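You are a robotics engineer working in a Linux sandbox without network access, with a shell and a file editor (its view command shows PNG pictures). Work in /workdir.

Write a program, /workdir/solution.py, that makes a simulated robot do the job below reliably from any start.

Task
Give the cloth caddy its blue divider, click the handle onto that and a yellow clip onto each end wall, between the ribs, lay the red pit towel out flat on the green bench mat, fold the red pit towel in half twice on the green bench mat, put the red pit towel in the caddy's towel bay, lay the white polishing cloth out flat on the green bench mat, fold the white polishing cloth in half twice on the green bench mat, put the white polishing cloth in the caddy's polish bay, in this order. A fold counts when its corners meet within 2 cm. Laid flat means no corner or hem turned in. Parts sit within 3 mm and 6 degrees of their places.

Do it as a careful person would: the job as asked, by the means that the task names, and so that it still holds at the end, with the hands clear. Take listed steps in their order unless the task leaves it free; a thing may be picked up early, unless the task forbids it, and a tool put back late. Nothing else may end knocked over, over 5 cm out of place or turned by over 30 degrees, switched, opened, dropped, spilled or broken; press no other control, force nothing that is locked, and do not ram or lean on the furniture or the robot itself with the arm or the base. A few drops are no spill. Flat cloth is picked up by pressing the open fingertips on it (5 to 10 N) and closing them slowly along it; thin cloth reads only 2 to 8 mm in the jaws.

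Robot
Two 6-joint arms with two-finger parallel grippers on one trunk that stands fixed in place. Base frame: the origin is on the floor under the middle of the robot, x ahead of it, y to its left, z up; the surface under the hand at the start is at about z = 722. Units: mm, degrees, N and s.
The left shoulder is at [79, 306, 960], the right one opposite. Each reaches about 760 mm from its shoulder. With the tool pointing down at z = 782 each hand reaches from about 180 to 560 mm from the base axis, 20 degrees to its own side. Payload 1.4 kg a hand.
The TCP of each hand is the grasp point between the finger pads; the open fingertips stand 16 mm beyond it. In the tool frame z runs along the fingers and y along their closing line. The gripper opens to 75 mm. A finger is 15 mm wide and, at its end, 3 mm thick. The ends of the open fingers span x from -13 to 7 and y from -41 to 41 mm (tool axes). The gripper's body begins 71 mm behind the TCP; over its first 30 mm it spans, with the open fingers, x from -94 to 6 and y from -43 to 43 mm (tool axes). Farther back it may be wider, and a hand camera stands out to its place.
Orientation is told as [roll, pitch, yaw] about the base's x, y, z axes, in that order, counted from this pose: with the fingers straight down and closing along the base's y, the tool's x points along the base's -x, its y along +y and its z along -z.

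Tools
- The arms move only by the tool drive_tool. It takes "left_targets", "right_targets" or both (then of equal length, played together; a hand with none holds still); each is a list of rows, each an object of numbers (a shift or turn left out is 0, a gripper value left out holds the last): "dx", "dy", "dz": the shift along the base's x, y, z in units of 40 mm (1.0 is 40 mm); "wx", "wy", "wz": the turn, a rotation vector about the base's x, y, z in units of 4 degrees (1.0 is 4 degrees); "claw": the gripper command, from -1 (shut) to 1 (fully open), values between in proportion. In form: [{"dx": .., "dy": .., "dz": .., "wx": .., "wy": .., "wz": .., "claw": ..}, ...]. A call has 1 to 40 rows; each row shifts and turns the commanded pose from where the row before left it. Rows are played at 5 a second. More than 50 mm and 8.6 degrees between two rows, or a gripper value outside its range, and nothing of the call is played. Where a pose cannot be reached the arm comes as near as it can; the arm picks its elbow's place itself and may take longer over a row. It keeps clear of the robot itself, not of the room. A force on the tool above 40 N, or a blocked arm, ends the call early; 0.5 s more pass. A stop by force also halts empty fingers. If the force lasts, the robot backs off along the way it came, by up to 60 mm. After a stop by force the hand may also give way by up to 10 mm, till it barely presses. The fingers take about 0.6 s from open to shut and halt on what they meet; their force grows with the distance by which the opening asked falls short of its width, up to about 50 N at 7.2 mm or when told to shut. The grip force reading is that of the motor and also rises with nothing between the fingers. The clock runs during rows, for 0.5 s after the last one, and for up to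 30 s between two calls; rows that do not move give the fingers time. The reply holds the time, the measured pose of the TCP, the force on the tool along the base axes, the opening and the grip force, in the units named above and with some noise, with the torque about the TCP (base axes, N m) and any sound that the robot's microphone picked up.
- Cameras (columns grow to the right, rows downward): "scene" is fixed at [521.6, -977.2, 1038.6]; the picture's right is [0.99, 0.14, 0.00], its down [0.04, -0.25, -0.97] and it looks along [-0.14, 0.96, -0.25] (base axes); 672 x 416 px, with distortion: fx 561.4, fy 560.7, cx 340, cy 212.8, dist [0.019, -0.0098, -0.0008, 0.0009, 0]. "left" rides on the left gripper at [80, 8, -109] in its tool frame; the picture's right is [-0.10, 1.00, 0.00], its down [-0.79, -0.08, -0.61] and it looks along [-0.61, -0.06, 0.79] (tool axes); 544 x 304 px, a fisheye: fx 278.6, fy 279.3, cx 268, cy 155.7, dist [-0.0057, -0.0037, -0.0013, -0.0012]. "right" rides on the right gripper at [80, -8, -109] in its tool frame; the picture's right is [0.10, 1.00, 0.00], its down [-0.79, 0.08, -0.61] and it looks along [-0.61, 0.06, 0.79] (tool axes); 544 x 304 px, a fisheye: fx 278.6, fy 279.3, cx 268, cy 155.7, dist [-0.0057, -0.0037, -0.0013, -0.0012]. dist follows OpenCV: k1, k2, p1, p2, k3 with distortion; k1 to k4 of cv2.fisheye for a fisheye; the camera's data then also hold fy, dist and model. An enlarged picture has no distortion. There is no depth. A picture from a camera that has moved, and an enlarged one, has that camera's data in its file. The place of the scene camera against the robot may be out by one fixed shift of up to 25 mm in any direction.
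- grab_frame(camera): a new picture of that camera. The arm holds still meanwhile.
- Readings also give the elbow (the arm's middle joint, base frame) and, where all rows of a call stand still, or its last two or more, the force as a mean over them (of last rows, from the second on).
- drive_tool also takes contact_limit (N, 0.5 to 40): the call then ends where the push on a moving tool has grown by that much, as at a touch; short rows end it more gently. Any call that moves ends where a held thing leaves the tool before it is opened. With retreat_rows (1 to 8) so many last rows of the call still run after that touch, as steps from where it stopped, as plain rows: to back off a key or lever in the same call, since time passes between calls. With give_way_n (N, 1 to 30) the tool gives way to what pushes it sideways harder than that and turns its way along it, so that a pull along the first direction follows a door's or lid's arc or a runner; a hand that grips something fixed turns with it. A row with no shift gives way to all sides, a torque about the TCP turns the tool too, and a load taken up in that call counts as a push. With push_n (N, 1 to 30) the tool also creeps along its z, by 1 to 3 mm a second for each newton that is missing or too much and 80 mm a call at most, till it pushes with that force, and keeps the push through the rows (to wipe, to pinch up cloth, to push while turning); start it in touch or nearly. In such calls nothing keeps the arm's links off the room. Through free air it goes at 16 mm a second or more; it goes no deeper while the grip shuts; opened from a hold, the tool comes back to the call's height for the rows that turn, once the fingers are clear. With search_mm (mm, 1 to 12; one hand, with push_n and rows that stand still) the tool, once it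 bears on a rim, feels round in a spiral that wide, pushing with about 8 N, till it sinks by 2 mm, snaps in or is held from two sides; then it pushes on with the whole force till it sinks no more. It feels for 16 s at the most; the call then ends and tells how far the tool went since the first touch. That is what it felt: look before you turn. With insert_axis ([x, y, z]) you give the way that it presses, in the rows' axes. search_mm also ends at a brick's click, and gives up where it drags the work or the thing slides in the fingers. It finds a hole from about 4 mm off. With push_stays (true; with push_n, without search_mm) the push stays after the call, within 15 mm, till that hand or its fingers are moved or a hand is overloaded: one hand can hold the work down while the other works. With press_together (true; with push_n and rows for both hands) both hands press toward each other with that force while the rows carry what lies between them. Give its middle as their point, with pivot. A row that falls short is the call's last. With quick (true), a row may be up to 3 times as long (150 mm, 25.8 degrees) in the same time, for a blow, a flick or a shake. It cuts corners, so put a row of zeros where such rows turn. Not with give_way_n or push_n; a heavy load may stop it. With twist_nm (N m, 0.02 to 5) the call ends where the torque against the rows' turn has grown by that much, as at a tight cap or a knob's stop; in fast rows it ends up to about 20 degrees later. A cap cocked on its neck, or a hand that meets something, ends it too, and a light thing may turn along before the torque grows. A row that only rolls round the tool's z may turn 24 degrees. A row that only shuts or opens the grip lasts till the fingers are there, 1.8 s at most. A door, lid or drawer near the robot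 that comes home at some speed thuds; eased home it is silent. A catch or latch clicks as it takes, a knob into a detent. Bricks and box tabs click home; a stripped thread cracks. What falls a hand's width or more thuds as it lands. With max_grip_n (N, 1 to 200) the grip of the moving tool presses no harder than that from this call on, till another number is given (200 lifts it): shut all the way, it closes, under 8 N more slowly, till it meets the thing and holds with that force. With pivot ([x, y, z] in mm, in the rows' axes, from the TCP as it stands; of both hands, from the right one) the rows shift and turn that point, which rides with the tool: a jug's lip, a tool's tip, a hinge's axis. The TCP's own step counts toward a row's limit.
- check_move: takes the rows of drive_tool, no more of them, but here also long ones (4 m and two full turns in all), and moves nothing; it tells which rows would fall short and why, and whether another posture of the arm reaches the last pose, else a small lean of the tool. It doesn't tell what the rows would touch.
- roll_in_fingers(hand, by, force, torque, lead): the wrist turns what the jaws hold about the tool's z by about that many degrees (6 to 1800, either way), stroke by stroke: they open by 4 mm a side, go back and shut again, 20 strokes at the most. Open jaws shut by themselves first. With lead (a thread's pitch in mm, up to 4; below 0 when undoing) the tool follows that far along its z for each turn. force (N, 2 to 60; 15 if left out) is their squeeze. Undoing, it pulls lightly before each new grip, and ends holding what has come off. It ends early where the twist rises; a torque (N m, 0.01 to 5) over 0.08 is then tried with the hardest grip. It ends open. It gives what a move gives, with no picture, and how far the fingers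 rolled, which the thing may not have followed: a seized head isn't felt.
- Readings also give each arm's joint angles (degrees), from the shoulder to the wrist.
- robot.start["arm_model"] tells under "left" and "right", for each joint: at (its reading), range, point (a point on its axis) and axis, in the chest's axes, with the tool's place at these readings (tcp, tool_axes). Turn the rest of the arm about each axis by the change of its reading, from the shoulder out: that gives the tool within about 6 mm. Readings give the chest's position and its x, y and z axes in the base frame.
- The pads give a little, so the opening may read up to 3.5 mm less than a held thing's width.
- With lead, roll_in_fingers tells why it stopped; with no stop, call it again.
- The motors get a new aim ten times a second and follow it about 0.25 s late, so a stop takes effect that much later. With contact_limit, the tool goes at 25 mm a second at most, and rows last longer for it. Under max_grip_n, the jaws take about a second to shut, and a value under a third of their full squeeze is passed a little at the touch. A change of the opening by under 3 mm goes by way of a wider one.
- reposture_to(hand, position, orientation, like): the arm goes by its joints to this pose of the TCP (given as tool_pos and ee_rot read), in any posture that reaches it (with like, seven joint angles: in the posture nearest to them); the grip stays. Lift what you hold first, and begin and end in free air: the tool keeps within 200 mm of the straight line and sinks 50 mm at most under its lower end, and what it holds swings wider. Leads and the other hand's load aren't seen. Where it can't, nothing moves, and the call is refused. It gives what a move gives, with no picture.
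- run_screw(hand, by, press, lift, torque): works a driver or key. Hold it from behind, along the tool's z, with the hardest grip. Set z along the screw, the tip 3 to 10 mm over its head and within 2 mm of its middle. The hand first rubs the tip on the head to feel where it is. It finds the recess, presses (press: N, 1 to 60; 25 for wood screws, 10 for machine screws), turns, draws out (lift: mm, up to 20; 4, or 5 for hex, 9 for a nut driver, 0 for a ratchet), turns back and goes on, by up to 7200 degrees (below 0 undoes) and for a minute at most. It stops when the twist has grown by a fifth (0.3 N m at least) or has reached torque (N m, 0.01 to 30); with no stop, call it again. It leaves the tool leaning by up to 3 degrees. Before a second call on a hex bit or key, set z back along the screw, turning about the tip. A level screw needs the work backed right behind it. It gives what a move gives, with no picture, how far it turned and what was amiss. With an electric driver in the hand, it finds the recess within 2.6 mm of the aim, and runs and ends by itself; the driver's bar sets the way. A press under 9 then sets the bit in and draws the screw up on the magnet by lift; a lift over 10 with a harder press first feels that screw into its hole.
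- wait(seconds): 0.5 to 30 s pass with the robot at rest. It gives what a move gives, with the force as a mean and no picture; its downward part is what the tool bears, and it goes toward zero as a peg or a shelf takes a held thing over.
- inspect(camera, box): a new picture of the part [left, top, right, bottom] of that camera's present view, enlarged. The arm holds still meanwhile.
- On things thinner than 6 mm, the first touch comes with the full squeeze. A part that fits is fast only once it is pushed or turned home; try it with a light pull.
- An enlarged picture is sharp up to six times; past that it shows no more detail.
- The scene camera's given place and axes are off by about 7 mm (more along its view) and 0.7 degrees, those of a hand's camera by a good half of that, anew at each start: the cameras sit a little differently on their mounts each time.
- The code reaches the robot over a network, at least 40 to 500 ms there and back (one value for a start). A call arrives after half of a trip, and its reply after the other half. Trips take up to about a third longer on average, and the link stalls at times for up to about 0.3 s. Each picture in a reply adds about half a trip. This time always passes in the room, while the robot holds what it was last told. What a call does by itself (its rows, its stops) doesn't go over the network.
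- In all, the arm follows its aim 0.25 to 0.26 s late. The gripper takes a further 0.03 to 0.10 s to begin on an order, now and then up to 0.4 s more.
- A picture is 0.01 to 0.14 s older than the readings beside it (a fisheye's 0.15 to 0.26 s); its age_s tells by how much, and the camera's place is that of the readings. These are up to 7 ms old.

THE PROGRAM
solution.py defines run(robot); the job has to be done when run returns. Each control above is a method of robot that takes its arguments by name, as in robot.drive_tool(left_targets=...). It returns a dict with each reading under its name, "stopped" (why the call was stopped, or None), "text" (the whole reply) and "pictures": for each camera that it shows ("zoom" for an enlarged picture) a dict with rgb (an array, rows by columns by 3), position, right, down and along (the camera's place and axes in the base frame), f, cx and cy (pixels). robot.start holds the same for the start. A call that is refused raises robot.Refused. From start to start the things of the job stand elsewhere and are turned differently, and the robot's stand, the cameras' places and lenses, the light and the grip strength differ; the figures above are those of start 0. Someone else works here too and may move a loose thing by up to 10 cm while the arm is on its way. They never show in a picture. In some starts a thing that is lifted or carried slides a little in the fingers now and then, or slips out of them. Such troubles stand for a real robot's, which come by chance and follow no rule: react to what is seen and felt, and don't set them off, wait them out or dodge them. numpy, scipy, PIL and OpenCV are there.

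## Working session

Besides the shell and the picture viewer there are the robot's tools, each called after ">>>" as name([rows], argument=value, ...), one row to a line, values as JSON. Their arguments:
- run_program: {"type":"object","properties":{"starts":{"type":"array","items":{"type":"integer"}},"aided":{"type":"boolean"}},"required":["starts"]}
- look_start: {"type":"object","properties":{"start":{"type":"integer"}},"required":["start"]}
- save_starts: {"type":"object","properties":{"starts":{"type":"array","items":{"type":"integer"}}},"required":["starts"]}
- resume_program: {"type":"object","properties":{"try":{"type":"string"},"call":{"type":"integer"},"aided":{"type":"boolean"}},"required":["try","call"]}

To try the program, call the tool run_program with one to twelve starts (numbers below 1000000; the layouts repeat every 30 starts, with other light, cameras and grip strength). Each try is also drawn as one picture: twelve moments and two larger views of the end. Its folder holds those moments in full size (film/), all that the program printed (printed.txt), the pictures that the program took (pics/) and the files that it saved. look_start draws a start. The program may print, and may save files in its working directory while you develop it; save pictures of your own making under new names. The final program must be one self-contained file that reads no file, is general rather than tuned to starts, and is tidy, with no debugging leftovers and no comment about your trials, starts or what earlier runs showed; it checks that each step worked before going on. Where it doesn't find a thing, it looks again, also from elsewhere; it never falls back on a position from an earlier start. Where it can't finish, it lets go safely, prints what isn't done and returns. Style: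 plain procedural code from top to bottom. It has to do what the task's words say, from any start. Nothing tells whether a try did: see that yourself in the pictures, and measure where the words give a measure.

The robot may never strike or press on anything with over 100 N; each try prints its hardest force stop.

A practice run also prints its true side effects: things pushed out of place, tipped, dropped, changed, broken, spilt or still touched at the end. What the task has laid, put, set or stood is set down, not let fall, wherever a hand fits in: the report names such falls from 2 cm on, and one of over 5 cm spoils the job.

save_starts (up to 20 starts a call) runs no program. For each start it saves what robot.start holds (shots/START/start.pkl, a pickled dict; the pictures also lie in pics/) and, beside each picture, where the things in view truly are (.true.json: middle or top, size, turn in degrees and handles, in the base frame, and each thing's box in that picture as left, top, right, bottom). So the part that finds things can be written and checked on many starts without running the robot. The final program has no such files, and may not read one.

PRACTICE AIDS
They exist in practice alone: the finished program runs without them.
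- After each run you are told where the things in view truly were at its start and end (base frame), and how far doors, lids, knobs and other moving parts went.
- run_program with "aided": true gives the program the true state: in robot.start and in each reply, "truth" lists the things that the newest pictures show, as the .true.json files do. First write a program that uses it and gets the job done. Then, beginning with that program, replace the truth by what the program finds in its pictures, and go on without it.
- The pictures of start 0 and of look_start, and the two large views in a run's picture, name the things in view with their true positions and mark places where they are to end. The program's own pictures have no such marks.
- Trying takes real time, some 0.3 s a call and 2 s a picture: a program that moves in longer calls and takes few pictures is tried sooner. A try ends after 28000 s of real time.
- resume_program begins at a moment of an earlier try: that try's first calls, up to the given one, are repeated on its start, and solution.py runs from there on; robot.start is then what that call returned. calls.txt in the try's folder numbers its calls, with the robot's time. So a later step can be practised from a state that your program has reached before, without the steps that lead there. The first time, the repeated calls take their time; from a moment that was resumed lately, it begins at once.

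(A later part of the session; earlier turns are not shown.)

>>> run_program(starts=[304,305,308,311,313,318,319,322,323,324,325,329])

```text
start 304: the program ran to its end; ended at 1007 s after 420 calls; force stops 0; side effects: none; picture: runs/031_start304/film.png
truly, at the start (base frame, mm): blue divider middle [575.0, -150.0, 757.0], turned -90.0 degrees; carrying handle middle [285.0, 43.0, 736.0], turned -90.0 degrees; yellow label clip middle [362.0, 81.0, 735.0], turned -90.0 degrees; yellow label clip middle [362.0, 5.0, 735.0], turned -90.0 degrees; red pit towel middle [609.0, -449.0, 737.0], its own corners [[523.0, -430.0, 725.0], [525.0, -525.0, 730.0], [717.0, -459.0, 725.0], [651.0, -302.0, 726.0]], 51% lying open; green bench mat top [385.0, -225.0, 724.0], turned -90.0 degrees; caddy's towel bay top [499.0, 43.0, 726.0], turned -90.0 degrees; white polishing cloth middle [357.0, -480.0, 738.0], its own corners [[277.0, -414.0, 735.0], [270.0, -480.0, 735.0], [425.0, -526.0, 723.0], [423.0, -400.0, 723.0]], 29% lying open; caddy's polish bay top [321.0, 43.0, 726.0], turned -90.0 degrees; cloth caddy middle [410.0, 43.0, 744.0], turned -90.0 degrees; green club t-shirt middle [367.0, 307.0, 748.0], its own corners (two of the hem, then the upper outer ends) [[474.0, 255.0, 724.0], [379.0, 350.0, 724.0], [376.0, 319.0, 728.0], [411.0, 218.0, 723.0]], the middle of its top edge [301.0, 322.0, 726.0], 22% lying open
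truly, at the end (base frame, mm): blue divider middle [410.0, 45.0, 757.0], turned -90.0 degrees; carrying handle middle [410.0, 45.0, 788.0], turned -91.0 degrees; yellow label clip middle [232.0, 45.0, 761.0], turned -90.0 degrees; yellow label clip middle [587.0, 44.0, 761.0], turned -91.0 degrees; red pit towel middle [503.0, 43.0, 741.0], its own corners [[444.0, -5.0, 747.0], [451.0, -18.0, 729.0], [463.0, -28.0, 734.0], [447.0, -19.0, 736.0]], 25% lying open; green bench mat top [385.0, -225.0, 724.0], turned -90.0 degrees; caddy's towel bay top [499.0, 45.0, 726.0], turned -90.0 degrees; white polishing cloth middle [314.0, 46.0, 734.0], its own corners [[235.0, 39.0, 742.0], [243.0, 23.0, 728.0], [239.0, 28.0, 752.0], [241.0, 21.0, 742.0]], 24% lying open; caddy's polish bay top [321.0, 45.0, 726.0], turned -90.0 degrees; green club t-shirt middle [367.0, 307.0, 748.0], its own corners (two of the hem, then the upper outer ends) [[474.0, 255.0, 724.0], [379.0, 350.0, 724.0], [376.0, 319.0, 728.0], [411.0, 218.0, 723.0]], the middle of its top edge [301.0, 322.0, 726.0], 22% lying open; cloth caddy middle [410.0, 45.0, 744.0], turned -90.0 degrees; folded blue t-shirt middle [638.0, 314.0, 753.0], turned -89.0 degrees; folded blue t-shirt middle [635.0, 318.0, 732.0], turned -91.0 degrees
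The red pit towel is folded; its corners measure 14 mm apart, give or take 5.
The white polishing cloth is folded; its corners measure 15 mm apart, give or take 5.
The caddy is assembled and both cloths are in their bays.

start 305: the program ran to its end; ended at 580 s after 274 calls; force stops 0; side effects: none; picture: runs/031_start305/film.png
truly, at the start (base frame, mm): blue divider middle [625.0, -100.0, 757.0], turned -90.0 degrees; carrying handle middle [335.0, 93.0, 736.0], turned -90.0 degrees; yellow label clip middle [412.0, 131.0, 735.0], turned -90.0 degrees; yellow label clip middle [397.0, 69.0, 735.0], turned 35.0 degrees; red pit towel middle [590.0, -450.0, 739.0], its own corners [[515.0, -415.0, 725.0], [500.0, -510.0, 728.0], [693.0, -466.0, 726.0], [636.0, -305.0, 727.0]], 47% lying open; green bench mat top [435.0, -175.0, 724.0], turned -90.0 degrees; caddy's towel bay top [549.0, 93.0, 726.0], turned -90.0 degrees; white polishing cloth middle [351.0, -456.0, 739.0], its own corners [[260.0, -411.0, 732.0], [269.0, -473.0, 735.0], [424.0, -486.0, 723.0], [400.0, -369.0, 723.0]], 27% lying open; caddy's polish bay top [371.0, 93.0, 726.0], turned -90.0 degrees; green club t-shirt middle [418.0, 356.0, 748.0], its own corners (two of the hem, then the upper outer ends) [[524.0, 305.0, 724.0], [429.0, 400.0, 724.0], [426.0, 369.0, 728.0], [461.0, 267.0, 723.0]], the middle of its top edge [352.0, 372.0, 726.0], 22% lying open; folded blue t-shirt middle [688.0, 364.0, 753.0], turned -89.0 degrees; folded blue t-shirt middle [685.0, 367.0, 732.0], turned -91.0 degrees; cloth caddy middle [460.0, 93.0, 744.0], turned -90.0 degrees
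truly, at the end (base frame, mm): blue divider middle [459.0, 94.0, 757.0], turned -90.0 degrees; carrying handle middle [459.0, 94.0, 788.0], turned -90.0 degrees; yellow label clip middle [636.0, 94.0, 761.0], turned -90.0 degrees; yellow label clip middle [281.0, 93.0, 761.0], turned 90.0 degrees; red pit towel middle [558.0, 90.0, 743.0], its own corners [[525.0, 27.0, 732.0], [506.0, 30.0, 745.0], [489.0, 36.0, 741.0], [487.0, 54.0, 756.0]], 24% lying open; green bench mat top [435.0, -175.0, 724.0], turned -90.0 degrees; caddy's towel bay top [548.0, 93.0, 726.0], turned -90.0 degrees; white polishing cloth middle [351.0, -456.0, 739.0], its own corners [[260.0, -411.0, 732.0], [269.0, -473.0, 735.0], [424.0, -486.0, 723.0], [400.0, -369.0, 723.0]], 27% lying open; caddy's polish bay top [370.0, 93.0, 726.0], turned -90.0 degrees; green club t-shirt middle [418.0, 356.0, 748.0], its own corners (two of the hem, then the upper outer ends) [[524.0, 305.0, 724.0], [429.0, 400.0, 724.0], [426.0, 369.0, 728.0], [461.0, 267.0, 723.0]], the middle of its top edge [352.0, 372.0, 726.0], 22% lying open; cloth caddy middle [459.0, 93.0, 744.0], turned -90.0 degrees
The red pit towel is folded; its corners measure 15 mm apart, give or take 5.
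Stopped: the white polishing cloth was not found. Not done: lay out, fold and stow the white polishing cloth.

start 308: the program ran to its end; ended at 825 s after 388 calls; force stops 0; side effects: none; picture: runs/031_start308/film.png
truly, at the start (base frame, mm): blue divider middle [625.0, -100.0, 757.0], turned -90.0 degrees; carrying handle middle [326.0, 102.0, 736.0], turned -132.0 degrees; yellow label clip middle [445.0, 120.0, 735.0], turned 1.0 degrees; yellow label clip middle [429.0, 57.0, 735.0], turned -141.0 degrees; red pit towel middle [643.0, -384.0, 739.0], its own corners [[559.0, -367.0, 725.0], [568.0, -465.0, 727.0], [742.0, -366.0, 725.0], [659.0, -233.0, 727.0]], 49% lying open; green bench mat top [435.0, -175.0, 724.0], turned -90.0 degrees; caddy's towel bay top [549.0, 93.0, 726.0], turned -90.0 degrees; white polishing cloth middle [357.0, -440.0, 739.0], its own corners [[278.0, -388.0, 725.0], [279.0, -447.0, 742.0], [429.0, -476.0, 723.0], [417.0, -370.0, 723.0]], 26% lying open; caddy's polish bay top [371.0, 93.0, 726.0], turned -90.0 degrees; green club t-shirt middle [418.0, 356.0, 748.0], its own corners (two of the hem, then the upper outer ends) [[524.0, 305.0, 724.0], [429.0, 400.0, 724.0], [426.0, 369.0, 728.0], [461.0, 267.0, 723.0]], the middle of its top edge [352.0, 372.0, 726.0], 22% lying open; cloth caddy middle [460.0, 93.0, 744.0], turned -90.0 degrees; folded blue t-shirt middle [688.0, 364.0, 753.0], turned -89.0 degrees
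truly, at the end (base frame, mm): blue divider middle [458.0, 93.0, 757.0], turned -90.0 degrees; carrying handle middle [458.0, 93.0, 788.0], turned 90.0 degrees; yellow label clip middle [281.0, 93.0, 761.0], turned -90.0 degrees; yellow label clip middle [636.0, 92.0, 761.0], turned -90.0 degrees; red pit towel middle [554.0, 97.0, 741.0], its own corners [[489.0, 41.0, 740.0], [497.0, 51.0, 730.0], [506.0, 39.0, 732.0], [493.0, 37.0, 733.0]], 26% lying open; green bench mat top [435.0, -175.0, 724.0], turned -90.0 degrees; caddy's towel bay top [548.0, 93.0, 726.0], turned -90.0 degrees; white polishing cloth middle [381.0, 96.0, 732.0], its own corners [[320.0, 46.0, 729.0], [318.0, 32.0, 728.0], [311.0, 53.0, 744.0], [342.0, 60.0, 730.0]], 26% lying open; caddy's polish bay top [370.0, 93.0, 726.0], turned -90.0 degrees; green club t-shirt middle [418.0, 356.0, 748.0], its own corners (two of the hem, then the upper outer ends) [[524.0, 305.0, 724.0], [429.0, 400.0, 724.0], [426.0, 369.0, 728.0], [461.0, 267.0, 723.0]], the middle of its top edge [352.0, 372.0, 726.0], 22% lying open; cloth caddy middle [459.0, 93.0, 744.0], turned -90.0 degrees
The red pit towel is folded; its corners measure 20 mm apart, give or take 5.
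The white polishing cloth is folded; its corners measure 17 mm apart, give or take 5.
The caddy is assembled and both cloths are in their bays.

start 311: the program ran to its end; ended at 933 s after 385 calls; force stops 0; side effects: none; picture: runs/031_start311/film.png
truly, at the start (base frame, mm): blue divider middle [625.0, -150.0, 757.0], turned -90.0 degrees; carrying handle middle [365.0, 57.0, 736.0], turned -88.0 degrees; yellow label clip middle [412.0, 81.0, 735.0], turned -90.0 degrees; yellow label clip middle [412.0, 5.0, 735.0], turned -90.0 degrees; red pit towel middle [630.0, -479.0, 735.0], its own corners [[547.0, -436.0, 725.0], [519.0, -520.0, 731.0], [718.0, -506.0, 725.0], [717.0, -349.0, 725.0]], 54% lying open; green bench mat top [435.0, -225.0, 724.0], turned -90.0 degrees; caddy's towel bay top [549.0, 43.0, 726.0], turned -90.0 degrees; white polishing cloth middle [400.0, -476.0, 739.0], its own corners [[330.0, -419.0, 735.0], [319.0, -478.0, 739.0], [472.0, -505.0, 723.0], [443.0, -386.0, 725.0]], 25% lying open; caddy's polish bay top [371.0, 43.0, 726.0], turned -90.0 degrees; green club t-shirt middle [418.0, 306.0, 748.0], its own corners (two of the hem, then the upper outer ends) [[524.0, 255.0, 724.0], [429.0, 350.0, 724.0], [426.0, 319.0, 728.0], [461.0, 217.0, 723.0]], the middle of its top edge [352.0, 322.0, 726.0], 22% lying open; folded blue t-shirt middle [688.0, 314.0, 753.0], turned -89.0 degrees; folded blue t-shirt middle [685.0, 317.0, 732.0], turned -91.0 degrees; cloth caddy middle [460.0, 43.0, 744.0], turned -90.0 degrees
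truly, at the end (base frame, mm): blue divider middle [460.0, 43.0, 757.0], turned -90.0 degrees; carrying handle middle [460.0, 43.0, 788.0], turned -90.0 degrees; yellow label clip middle [283.0, 43.0, 761.0], turned -91.0 degrees; yellow label clip middle [638.0, 42.0, 761.0], turned -90.0 degrees; red pit towel middle [553.0, 40.0, 739.0], its own corners [[490.0, -14.0, 729.0], [493.0, -19.0, 741.0], [486.0, -13.0, 745.0], [492.0, 7.0, 760.0]], 25% lying open; green bench mat top [435.0, -225.0, 724.0], turned -90.0 degrees; caddy's towel bay top [550.0, 42.0, 726.0], turned -90.0 degrees; white polishing cloth middle [359.0, 57.0, 734.0], its own corners [[285.0, 35.0, 750.0], [288.0, 28.0, 739.0], [285.0, 28.0, 740.0], [287.0, 45.0, 746.0]], 24% lying open; caddy's polish bay top [372.0, 43.0, 726.0], turned -90.0 degrees; green club t-shirt middle [418.0, 306.0, 748.0], its own corners (two of the hem, then the upper outer ends) [[524.0, 255.0, 724.0], [429.0, 350.0, 724.0], [426.0, 319.0, 728.0], [461.0, 217.0, 723.0]], the middle of its top edge [352.0, 322.0, 726.0], 22% lying open; cloth caddy middle [461.0, 43.0, 744.0], turned -90.0 degrees
The red pit towel is folded; its corners measure 16 mm apart, give or take 5.
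The white polishing cloth is folded; its corners measure 11 mm apart, give or take 5.
The caddy is assembled and both cloths are in their bays.

start 313: the program ran to its end; ended at 1311 s after 493 calls; force stops 0; side effects: none; picture: runs/031_start313/film.png
truly, at the start (base frame, mm): blue divider middle [625.0, -100.0, 757.0], turned -90.0 degrees; carrying handle middle [324.0, 75.0, 736.0], turned -90.0 degrees; yellow label clip middle [412.0, 131.0, 735.0], turned -90.0 degrees; yellow label clip middle [395.0, 52.0, 735.0], turned 71.0 degrees; red pit towel middle [594.0, -380.0, 739.0], its own corners [[513.0, -352.0, 725.0], [510.0, -450.0, 728.0], [698.0, -388.0, 725.0], [633.0, -233.0, 727.0]], 48% lying open; green bench mat top [435.0, -175.0, 724.0], turned -90.0 degrees; caddy's towel bay top [549.0, 93.0, 726.0], turned -90.0 degrees; white polishing cloth middle [353.0, -447.0, 739.0], its own corners [[283.0, -389.0, 738.0], [277.0, -461.0, 737.0], [426.0, -479.0, 723.0], [381.0, -353.0, 723.0]], 24% lying open; caddy's polish bay top [371.0, 93.0, 726.0], turned -90.0 degrees; green club t-shirt middle [418.0, 356.0, 748.0], its own corners (two of the hem, then the upper outer ends) [[524.0, 305.0, 724.0], [429.0, 400.0, 724.0], [426.0, 369.0, 728.0], [461.0, 267.0, 723.0]], the middle of its top edge [352.0, 372.0, 726.0], 22% lying open; folded blue t-shirt middle [688.0, 364.0, 753.0], turned -89.0 degrees; folded blue t-shirt middle [685.0, 367.0, 732.0], turned -91.0 degrees; cloth caddy middle [460.0, 93.0, 744.0], turned -90.0 degrees
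truly, at the end (base frame, mm): blue divider middle [460.0, 93.0, 757.0], turned -90.0 degrees; carrying handle middle [460.0, 93.0, 788.0], turned -90.0 degrees; yellow label clip middle [283.0, 93.0, 761.0], turned -91.0 degrees; yellow label clip middle [638.0, 93.0, 761.0], turned 89.0 degrees; red pit towel middle [555.0, 92.0, 742.0], its own corners [[484.0, 51.0, 748.0], [502.0, 40.0, 729.0], [496.0, 40.0, 734.0], [490.0, 32.0, 736.0]], 25% lying open; green bench mat top [435.0, -175.0, 724.0], turned -90.0 degrees; caddy's towel bay top [549.0, 93.0, 726.0], turned -90.0 degrees; white polishing cloth middle [493.0, -205.0, 739.0], its own corners [[398.0, -189.0, 731.0], [561.0, -292.0, 732.0], [579.0, -278.0, 746.0], [414.0, -139.0, 729.0]], 26% lying open; caddy's polish bay top [371.0, 93.0, 726.0], turned -90.0 degrees; green club t-shirt middle [418.0, 356.0, 748.0], its own corners (two of the hem, then the upper outer ends) [[524.0, 305.0, 724.0], [429.0, 400.0, 724.0], [426.0, 369.0, 728.0], [461.0, 267.0, 723.0]], the middle of its top edge [352.0, 372.0, 726.0], 22% lying open; cloth caddy middle [460.0, 93.0, 744.0], turned -90.0 degrees
The red pit towel is folded; its corners measure 18 mm apart, give or take 5.
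Stopped: the job has taken too long. Not done: lay out, fold and stow the white polishing cloth.

start 318: the program ran to its end; ended at 1140 s after 502 calls; force stops 0; side effects: none; picture: runs/031_start318/film.png
truly, at the start (base frame, mm): blue divider middle [575.0, -100.0, 757.0], turned -90.0 degrees; carrying handle middle [285.0, 93.0, 736.0], turned -90.0 degrees; yellow label clip middle [362.0, 131.0, 735.0], turned -90.0 degrees; yellow label clip middle [362.0, 55.0, 735.0], turned -90.0 degrees; red pit towel middle [618.0, -464.0, 739.0], its own corners [[551.0, -412.0, 725.0], [516.0, -502.0, 727.0], [718.0, -496.0, 726.0], [689.0, -332.0, 726.0]], 48% lying open; green bench mat top [385.0, -175.0, 724.0], turned -90.0 degrees; caddy's towel bay top [499.0, 93.0, 726.0], turned -90.0 degrees; white polishing cloth middle [303.0, -451.0, 738.0], its own corners [[232.0, -398.0, 726.0], [237.0, -466.0, 744.0], [375.0, -479.0, 723.0], [357.0, -363.0, 723.0]], 25% lying open; caddy's polish bay top [321.0, 93.0, 726.0], turned -90.0 degrees; cloth caddy middle [410.0, 93.0, 744.0], turned -90.0 degrees; green club t-shirt middle [368.0, 356.0, 748.0], its own corners (two of the hem, then the upper outer ends) [[474.0, 305.0, 724.0], [379.0, 400.0, 724.0], [376.0, 369.0, 728.0], [411.0, 267.0, 723.0]], the middle of its top edge [302.0, 372.0, 726.0], 22% lying open
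truly, at the end (base frame, mm): blue divider middle [410.0, 93.0, 757.0], turned -90.0 degrees; carrying handle middle [410.0, 93.0, 788.0], turned -90.0 degrees; yellow label clip middle [233.0, 94.0, 761.0], turned 89.0 degrees; yellow label clip middle [588.0, 93.0, 761.0], turned -90.0 degrees; red pit towel middle [503.0, 94.0, 742.0], its own corners [[453.0, 44.0, 729.0], [460.0, 32.0, 733.0], [437.0, 33.0, 746.0], [443.0, 49.0, 756.0]], 25% lying open; green bench mat top [385.0, -175.0, 724.0], turned -90.0 degrees; caddy's towel bay top [499.0, 93.0, 726.0], turned -90.0 degrees; white polishing cloth middle [322.0, 96.0, 732.0], its own corners [[243.0, 58.0, 734.0], [261.0, 38.0, 729.0], [255.0, 29.0, 727.0], [251.0, 76.0, 744.0]], 28% lying open; caddy's polish bay top [321.0, 94.0, 726.0], turned -90.0 degrees; green club t-shirt middle [368.0, 356.0, 748.0], its own corners (two of the hem, then the upper outer ends) [[474.0, 305.0, 724.0], [379.0, 400.0, 724.0], [376.0, 369.0, 728.0], [411.0, 267.0, 723.0]], the middle of its top edge [302.0, 372.0, 726.0], 22% lying open; cloth caddy middle [410.0, 93.0, 744.0], turned -90.0 degrees; folded blue t-shirt middle [638.0, 364.0, 753.0], turned -89.0 degrees; folded blue t-shirt middle [635.0, 367.0, 732.0], turned -91.0 degrees
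The red pit towel is folded; its corners measure 18 mm apart, give or take 5.
The white polishing cloth is folded; its corners measure 13 mm apart, give or take 5.
The caddy is assembled and both cloths are in their bays.

start 319: the program ran to its end; ended at 1151 s after 491 calls; force stops 1, the hardest at 40 N; side effects: none; picture: runs/031_start319/film.png
truly, at the start (base frame, mm): blue divider middle [575.0, -150.0, 757.0], turned -90.0 degrees; carrying handle middle [285.0, 43.0, 736.0], turned -90.0 degrees; yellow label clip middle [362.0, 81.0, 735.0], turned -90.0 degrees; yellow label clip middle [352.0, 15.0, 735.0], turned -179.0 degrees; red pit towel middle [617.0, -459.0, 739.0], its own corners [[545.0, -432.0, 725.0], [532.0, -534.0, 731.0], [720.0, -493.0, 725.0], [665.0, -315.0, 726.0]], 46% lying open; green bench mat top [385.0, -225.0, 724.0], turned -90.0 degrees; caddy's towel bay top [499.0, 43.0, 726.0], turned -90.0 degrees; white polishing cloth middle [390.0, -507.0, 739.0], its own corners [[312.0, -459.0, 741.0], [313.0, -531.0, 739.0], [461.0, -512.0, 723.0], [407.0, -409.0, 723.0]], 24% lying open; caddy's polish bay top [321.0, 43.0, 726.0], turned -90.0 degrees; green club t-shirt middle [368.0, 306.0, 748.0], its own corners (two of the hem, then the upper outer ends) [[474.0, 255.0, 724.0], [379.0, 350.0, 724.0], [376.0, 319.0, 728.0], [411.0, 217.0, 723.0]], the middle of its top edge [302.0, 322.0, 726.0], 22% lying open; folded blue t-shirt middle [638.0, 314.0, 753.0], turned -89.0 degrees; folded blue t-shirt middle [635.0, 317.0, 732.0], turned -91.0 degrees; cloth caddy middle [410.0, 43.0, 744.0], turned -90.0 degrees
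truly, at the end (base frame, mm): blue divider middle [406.0, 43.0, 757.0], turned -90.0 degrees; carrying handle middle [406.0, 43.0, 788.0], turned -90.0 degrees; yellow label clip middle [584.0, 43.0, 761.0], turned -91.0 degrees; yellow label clip middle [229.0, 44.0, 761.0], turned -90.0 degrees; red pit towel middle [494.0, 45.0, 740.0], its own corners [[444.0, -22.0, 736.0], [444.0, -11.0, 729.0], [440.0, 1.0, 747.0], [433.0, -14.0, 748.0]], 26% lying open; green bench mat top [385.0, -225.0, 724.0], turned -90.0 degrees; caddy's towel bay top [496.0, 43.0, 726.0], turned -90.0 degrees; white polishing cloth middle [301.0, 51.0, 734.0], its own corners [[352.0, -22.0, 732.0], [355.0, -7.0, 736.0], [357.0, -7.0, 729.0], [357.0, -7.0, 727.0]], 25% lying open; caddy's polish bay top [318.0, 44.0, 726.0], turned -90.0 degrees; green club t-shirt middle [368.0, 306.0, 748.0], its own corners (two of the hem, then the upper outer ends) [[474.0, 255.0, 724.0], [379.0, 350.0, 724.0], [376.0, 319.0, 728.0], [411.0, 217.0, 723.0]], the middle of its top edge [302.0, 322.0, 726.0], 22% lying open; cloth caddy middle [407.0, 43.0, 744.0], turned -90.0 degrees; folded blue t-shirt middle [638.0, 314.0, 753.0], turned -89.0 degrees; folded blue t-shirt middle [635.0, 317.0, 732.0], turned -91.0 degrees
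The red pit towel is folded; its corners measure 16 mm apart, give or take 5.
The white polishing cloth is folded; its corners measure 13 mm apart, give or take 5.
The caddy is assembled and both cloths are in their bays.

start 322: the program ran to its end; ended at 846 s after 417 calls; force stops 1, the hardest at 40 N; side effects: none; picture: runs/031_start322/film.png
truly, at the start (base frame, mm): blue divider middle [575.0, -100.0, 757.0], turned -90.0 degrees; carrying handle middle [257.0, 110.0, 736.0], turned -72.0 degrees; yellow label clip middle [362.0, 131.0, 735.0], turned -90.0 degrees; yellow label clip middle [366.0, 74.0, 735.0], turned 37.0 degrees; red pit towel middle [548.0, -412.0, 736.0], its own corners [[470.0, -382.0, 725.0], [464.0, -488.0, 728.0], [684.0, -469.0, 728.0], [582.0, -262.0, 726.0]], 55% lying open; green bench mat top [385.0, -175.0, 724.0], turned -90.0 degrees; caddy's towel bay top [499.0, 93.0, 726.0], turned -90.0 degrees; white polishing cloth middle [331.0, -420.0, 739.0], its own corners [[241.0, -374.0, 744.0], [254.0, -421.0, 737.0], [407.0, -455.0, 723.0], [379.0, -336.0, 726.0]], 24% lying open; caddy's polish bay top [321.0, 93.0, 726.0], turned -90.0 degrees; green club t-shirt middle [367.0, 357.0, 748.0], its own corners (two of the hem, then the upper outer ends) [[474.0, 305.0, 724.0], [379.0, 400.0, 724.0], [376.0, 369.0, 728.0], [411.0, 268.0, 723.0]], the middle of its top edge [301.0, 372.0, 726.0], 22% lying open; folded blue t-shirt middle [638.0, 364.0, 753.0], turned -89.0 degrees; folded blue t-shirt middle [635.0, 368.0, 732.0], turned -91.0 degrees; cloth caddy middle [410.0, 93.0, 744.0], turned -90.0 degrees
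truly, at the end (base frame, mm): blue divider middle [410.0, 96.0, 757.0], turned -91.0 degrees; carrying handle middle [410.0, 96.0, 788.0], turned -90.0 degrees; yellow label clip middle [588.0, 94.0, 761.0], turned -92.0 degrees; yellow label clip middle [233.0, 99.0, 761.0], turned -92.0 degrees; red pit towel middle [498.0, 98.0, 741.0], its own corners [[431.0, 52.0, 747.0], [445.0, 44.0, 729.0], [447.0, 36.0, 734.0], [438.0, 35.0, 737.0]], 26% lying open; green bench mat top [385.0, -175.0, 724.0], turned -90.0 degrees; caddy's towel bay top [499.0, 95.0, 726.0], turned -91.0 degrees; white polishing cloth middle [314.0, 117.0, 734.0], its own corners [[236.0, 103.0, 729.0], [240.0, 96.0, 727.0], [235.0, 104.0, 739.0], [235.0, 96.0, 742.0]], 24% lying open; caddy's polish bay top [322.0, 97.0, 726.0], turned -91.0 degrees; green club t-shirt middle [367.0, 357.0, 748.0], its own corners (two of the hem, then the upper outer ends) [[474.0, 305.0, 724.0], [379.0, 400.0, 724.0], [376.0, 369.0, 728.0], [411.0, 268.0, 723.0]], the middle of its top edge [301.0, 372.0, 726.0], 22% lying open; cloth caddy middle [411.0, 96.0, 744.0], turned -91.0 degrees; folded blue t-shirt middle [638.0, 364.0, 753.0], turned -89.0 degrees; folded blue t-shirt middle [635.0, 368.0, 732.0], turned -91.0 degrees
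The red pit towel is folded; its corners measure 14 mm apart, give or take 5.
The white polishing cloth is folded; its corners measure 11 mm apart, give or take 5.
The caddy is assembled and both cloths are in their bays.

start 323: the program ran to its end; ended at 782 s after 380 calls; force stops 0; side effects: none; picture: runs/031_start323/film.png
truly, at the start (base frame, mm): blue divider middle [575.0, -150.0, 757.0], turned -90.0 degrees; carrying handle middle [285.0, 43.0, 736.0], turned -90.0 degrees; yellow label clip middle [362.0, 81.0, 735.0], turned -90.0 degrees; yellow label clip middle [362.0, 5.0, 735.0], turned -90.0 degrees; red pit towel middle [560.0, -455.0, 737.0], its own corners [[484.0, -448.0, 725.0], [494.0, -543.0, 729.0], [694.0, -504.0, 725.0], [569.0, -299.0, 727.0]], 53% lying open; green bench mat top [385.0, -225.0, 724.0], turned -90.0 degrees; caddy's towel bay top [499.0, 43.0, 726.0], turned -90.0 degrees; white polishing cloth middle [305.0, -498.0, 739.0], its own corners [[228.0, -447.0, 740.0], [228.0, -514.0, 738.0], [382.0, -515.0, 723.0], [344.0, -407.0, 723.0]], 24% lying open; caddy's polish bay top [321.0, 43.0, 726.0], turned -90.0 degrees; cloth caddy middle [410.0, 43.0, 744.0], turned -90.0 degrees; green club t-shirt middle [367.0, 307.0, 748.0], its own corners (two of the hem, then the upper outer ends) [[474.0, 255.0, 724.0], [379.0, 350.0, 724.0], [376.0, 319.0, 728.0], [411.0, 218.0, 723.0]], the middle of its top edge [301.0, 322.0, 726.0], 22% lying open
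truly, at the end (base frame, mm): blue divider middle [407.0, 43.0, 757.0], turned -90.0 degrees; carrying handle middle [407.0, 43.0, 788.0], turned -90.0 degrees; yellow label clip middle [230.0, 43.0, 761.0], turned -90.0 degrees; yellow label clip middle [585.0, 43.0, 761.0], turned -90.0 degrees; red pit towel middle [497.0, 42.0, 740.0], its own corners [[447.0, -21.0, 735.0], [449.0, -14.0, 729.0], [436.0, -6.0, 748.0], [438.0, -21.0, 740.0]], 25% lying open; green bench mat top [385.0, -225.0, 724.0], turned -90.0 degrees; caddy's towel bay top [497.0, 43.0, 726.0], turned -90.0 degrees; white polishing cloth middle [303.0, 48.0, 734.0], its own corners [[370.0, -11.0, 736.0], [354.0, -9.0, 729.0], [352.0, -18.0, 727.0], [353.0, -15.0, 738.0]], 24% lying open; caddy's polish bay top [319.0, 43.0, 726.0], turned -90.0 degrees; green club t-shirt middle [367.0, 307.0, 748.0], its own corners (two of the hem, then the upper outer ends) [[474.0, 255.0, 724.0], [379.0, 350.0, 724.0], [376.0, 319.0, 728.0], [411.0, 218.0, 723.0]], the middle of its top edge [301.0, 322.0, 726.0], 22% lying open; cloth caddy middle [408.0, 43.0, 744.0], turned -90.0 degrees; folded blue t-shirt middle [638.0, 314.0, 753.0], turned -89.0 degrees; folded blue t-shirt middle [635.0, 318.0, 732.0], turned -91.0 degrees
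The red pit towel is folded; its corners measure 14 mm apart, give or take 5.
The white polishing cloth is folded; its corners measure 15 mm apart, give or take 5.
The caddy is assembled and both cloths are in their bays.

start 324: the program ran to its end; ended at 1025 s after 483 calls; force stops 0; side effects: none; picture: runs/031_start324/film.png
truly, at the start (base frame, mm): blue divider middle [675.0, -100.0, 757.0], turned -90.0 degrees; carrying handle middle [385.0, 93.0, 736.0], turned -90.0 degrees; yellow label clip middle [462.0, 131.0, 735.0], turned -90.0 degrees; yellow label clip middle [467.0, 35.0, 735.0], turned -94.0 degrees; red pit towel middle [667.0, -427.0, 736.0], its own corners [[593.0, -379.0, 725.0], [561.0, -463.0, 725.0], [775.0, -454.0, 725.0], [749.0, -298.0, 727.0]], 51% lying open; green bench mat top [485.0, -175.0, 724.0], turned -90.0 degrees; caddy's towel bay top [599.0, 93.0, 726.0], turned -90.0 degrees; white polishing cloth middle [436.0, -417.0, 739.0], its own corners [[342.0, -370.0, 736.0], [352.0, -425.0, 737.0], [510.0, -450.0, 723.0], [478.0, -325.0, 726.0]], 27% lying open; caddy's polish bay top [421.0, 93.0, 726.0], turned -90.0 degrees; green club t-shirt middle [468.0, 356.0, 748.0], its own corners (two of the hem, then the upper outer ends) [[574.0, 305.0, 724.0], [479.0, 400.0, 724.0], [476.0, 369.0, 728.0], [511.0, 267.0, 723.0]], the middle of its top edge [402.0, 372.0, 726.0], 22% lying open; folded blue t-shirt middle [738.0, 364.0, 753.0], turned -89.0 degrees; folded blue t-shirt middle [735.0, 367.0, 732.0], turned -91.0 degrees; cloth caddy middle [510.0, 93.0, 744.0], turned -90.0 degrees
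truly, at the end (base frame, mm): blue divider middle [509.0, 93.0, 757.0], turned -90.0 degrees; carrying handle middle [509.0, 93.0, 788.0], turned -90.0 degrees; yellow label clip middle [332.0, 93.0, 761.0], turned -90.0 degrees; yellow label clip middle [687.0, 93.0, 761.0], turned -90.0 degrees; red pit towel middle [606.0, 88.0, 739.0], its own corners [[545.0, 38.0, 733.0], [533.0, 42.0, 741.0], [533.0, 59.0, 743.0], [542.0, 43.0, 729.0]], 26% lying open; green bench mat top [485.0, -175.0, 724.0], turned -90.0 degrees; caddy's towel bay top [598.0, 93.0, 726.0], turned -90.0 degrees; white polishing cloth middle [432.0, 109.0, 734.0], its own corners [[385.0, 32.0, 729.0], [373.0, 60.0, 729.0], [370.0, 58.0, 727.0], [382.0, 47.0, 746.0]], 26% lying open; caddy's polish bay top [420.0, 93.0, 726.0], turned -90.0 degrees; green club t-shirt middle [468.0, 356.0, 748.0], its own corners (two of the hem, then the upper outer ends) [[574.0, 305.0, 724.0], [479.0, 400.0, 724.0], [476.0, 369.0, 728.0], [511.0, 267.0, 723.0]], the middle of its top edge [402.0, 372.0, 726.0], 22% lying open; cloth caddy middle [509.0, 93.0, 744.0], turned -90.0 degrees
The red pit towel is folded; its corners measure 11 mm apart, give or take 5.
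The white polishing cloth is folded; its corners measure 16 mm apart, give or take 5.
The caddy is assembled and both cloths are in their bays.

start 325: the program ran to its end; ended at 917 s after 447 calls; force stops 0; side effects: none; picture: runs/031_start325/film.png
truly, at the start (base frame, mm): blue divider middle [625.0, -200.0, 757.0], turned -90.0 degrees; carrying handle middle [346.0, -19.0, 736.0], turned -2.0 degrees; yellow label clip middle [412.0, 31.0, 735.0], turned -90.0 degrees; yellow label clip middle [412.0, -45.0, 735.0], turned -90.0 degrees; red pit towel middle [623.0, -510.0, 738.0], its own corners [[530.0, -505.0, 725.0], [543.0, -595.0, 731.0], [728.0, -508.0, 726.0], [676.0, -386.0, 726.0]], 47% lying open; green bench mat top [435.0, -275.0, 724.0], turned -90.0 degrees; caddy's towel bay top [549.0, -7.0, 726.0], turned -90.0 degrees; white polishing cloth middle [359.0, -521.0, 739.0], its own corners [[279.0, -474.0, 723.0], [274.0, -536.0, 733.0], [444.0, -551.0, 723.0], [451.0, -475.0, 735.0]], 25% lying open; caddy's polish bay top [371.0, -7.0, 726.0], turned -90.0 degrees; green club t-shirt middle [417.0, 257.0, 748.0], its own corners (two of the hem, then the upper outer ends) [[524.0, 205.0, 724.0], [429.0, 300.0, 724.0], [426.0, 269.0, 728.0], [461.0, 168.0, 723.0]], the middle of its top edge [351.0, 272.0, 726.0], 22% lying open; folded blue t-shirt middle [688.0, 264.0, 753.0], turned -89.0 degrees; folded blue t-shirt middle [685.0, 268.0, 732.0], turned -91.0 degrees; cloth caddy middle [460.0, -7.0, 744.0], turned -90.0 degrees
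truly, at the end (base frame, mm): blue divider middle [458.0, -8.0, 757.0], turned -90.0 degrees; carrying handle middle [458.0, -8.0, 788.0], turned -90.0 degrees; yellow label clip middle [280.0, -8.0, 761.0], turned -90.0 degrees; yellow label clip middle [635.0, -8.0, 761.0], turned -90.0 degrees; red pit towel middle [544.0, 2.0, 739.0], its own corners [[483.0, -60.0, 738.0], [487.0, -63.0, 733.0], [484.0, -48.0, 729.0], [480.0, -55.0, 749.0]], 26% lying open; green bench mat top [435.0, -275.0, 724.0], turned -90.0 degrees; caddy's towel bay top [547.0, -8.0, 726.0], turned -90.0 degrees; white polishing cloth middle [359.0, -1.0, 735.0], its own corners [[406.0, -41.0, 727.0], [391.0, -49.0, 728.0], [426.0, -60.0, 727.0], [422.0, -46.0, 727.0]], 25% lying open; caddy's polish bay top [369.0, -8.0, 726.0], turned -90.0 degrees; green club t-shirt middle [417.0, 257.0, 748.0], its own corners (two of the hem, then the upper outer ends) [[524.0, 205.0, 724.0], [429.0, 300.0, 724.0], [426.0, 269.0, 728.0], [461.0, 168.0, 723.0]], the middle of its top edge [351.0, 272.0, 726.0], 22% lying open; cloth caddy middle [458.0, -8.0, 744.0], turned -90.0 degrees
The red pit towel is folded; its corners measure 11 mm apart, give or take 5.
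The white polishing cloth is folded; its corners measure 13 mm apart, give or take 5.
The caddy is assembled and both cloths are in their bays.

start 329: the program ran to its end; ended at 913 s after 413 calls; force stops 0; side effects: none; picture: runs/031_start329/film.png
truly, at the start (base frame, mm): blue divider middle [675.0, -150.0, 757.0], turned -90.0 degrees; carrying handle middle [372.0, 44.0, 736.0], turned -93.0 degrees; yellow label clip middle [462.0, 81.0, 735.0], turned -90.0 degrees; yellow label clip middle [462.0, 5.0, 735.0], turned -90.0 degrees; red pit towel middle [635.0, -517.0, 739.0], its own corners [[559.0, -485.0, 725.0], [549.0, -585.0, 730.0], [741.0, -541.0, 725.0], [686.0, -376.0, 727.0]], 46% lying open; green bench mat top [485.0, -225.0, 724.0], turned -90.0 degrees; caddy's towel bay top [599.0, 43.0, 726.0], turned -90.0 degrees; white polishing cloth middle [416.0, -490.0, 740.0], its own corners [[330.0, -437.0, 746.0], [343.0, -491.0, 742.0], [487.0, -530.0, 723.0], [468.0, -404.0, 723.0]], 25% lying open; caddy's polish bay top [421.0, 43.0, 726.0], turned -90.0 degrees; green club t-shirt middle [467.0, 307.0, 748.0], its own corners (two of the hem, then the upper outer ends) [[574.0, 255.0, 724.0], [479.0, 350.0, 724.0], [476.0, 319.0, 728.0], [511.0, 218.0, 723.0]], the middle of its top edge [401.0, 322.0, 726.0], 22% lying open; folded blue t-shirt middle [738.0, 314.0, 753.0], turned -89.0 degrees; folded blue t-shirt middle [735.0, 318.0, 732.0], turned -91.0 degrees; cloth caddy middle [510.0, 43.0, 744.0], turned -90.0 degrees
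truly, at the end (base frame, mm): blue divider middle [509.0, 43.0, 757.0], turned -90.0 degrees; carrying handle middle [509.0, 43.0, 788.0], turned -90.0 degrees; yellow label clip middle [331.0, 43.0, 761.0], turned -90.0 degrees; yellow label clip middle [686.0, 43.0, 761.0], turned -90.0 degrees; red pit towel middle [605.0, 34.0, 742.0], its own corners [[533.0, -3.0, 742.0], [549.0, -20.0, 729.0], [551.0, -24.0, 735.0], [542.0, -24.0, 739.0]], 25% lying open; green bench mat top [485.0, -225.0, 724.0], turned -90.0 degrees; caddy's towel bay top [598.0, 43.0, 726.0], turned -90.0 degrees; white polishing cloth middle [432.0, 60.0, 733.0], its own corners [[379.0, 1.0, 731.0], [375.0, -6.0, 727.0], [362.0, 6.0, 736.0], [384.0, -1.0, 729.0]], 26% lying open; caddy's polish bay top [420.0, 43.0, 726.0], turned -90.0 degrees; green club t-shirt middle [467.0, 307.0, 748.0], its own corners (two of the hem, then the upper outer ends) [[574.0, 255.0, 724.0], [479.0, 350.0, 724.0], [476.0, 319.0, 728.0], [511.0, 218.0, 723.0]], the middle of its top edge [401.0, 322.0, 726.0], 22% lying open; cloth caddy middle [509.0, 43.0, 744.0], turned -90.0 degrees
The red pit towel is folded; its corners measure 16 mm apart, give or take 5.
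The white polishing cloth is folded; its corners measure 13 mm apart, give or take 5.
The caddy is assembled and both cloths are in their bays.
```

```bash
cd /workdir && cat runs/031_start305/printed.txt | tail -30 && ls runs/031_start305/pics | tail -20 && wc -l src/*.py solution.py
```

```text
The red pit towel is folded; its corners measure 15 mm apart, give or take 5.
Stopped: the white polishing cloth was not found. Not done: lay out, fold and stow the white polishing cloth.
283_zoom.json
283_zoom.png
293_zoom.json
293_zoom.png
294_zoom.json
294_zoom.png
303_zoom.json
303_zoom.png
305_zoom.json
305_zoom.png
307_zoom.json
307_zoom.png
309_zoom.json
309_zoom.png
311_zoom.json
311_zoom.png
313_zoom.json
313_zoom.png
316_zoom.json
316_zoom.png
   471 src/a_motion.py
   426 src/b_vision.py
   601 src/c_parts.py
  1114 src/d_cloth.py
   121 src/dbg.py
    52 src/e10.py
    62 src/e11.py
    65 src/e12.py
    63 src/e13.py
    28 src/e14.py
    10 src/e15.py
    40 src/e16.py
    58 src/e17.py
    19 src/e18.py
    48 src/e19.py
    92 src/e2.py
    40 src/e20.py
    13 src/e21.py
    30 src/e3.py
     6 src/e4.py
    27 src/e5.py
    25 src/e6.py
    55 src/e7.py
    63 src/e8.py
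    18 src/e9.py
    98 src/p0_base.py
    12 src/y_begin.py
    38 src/z_run.py
  2615 solution.py
  6310 total
```

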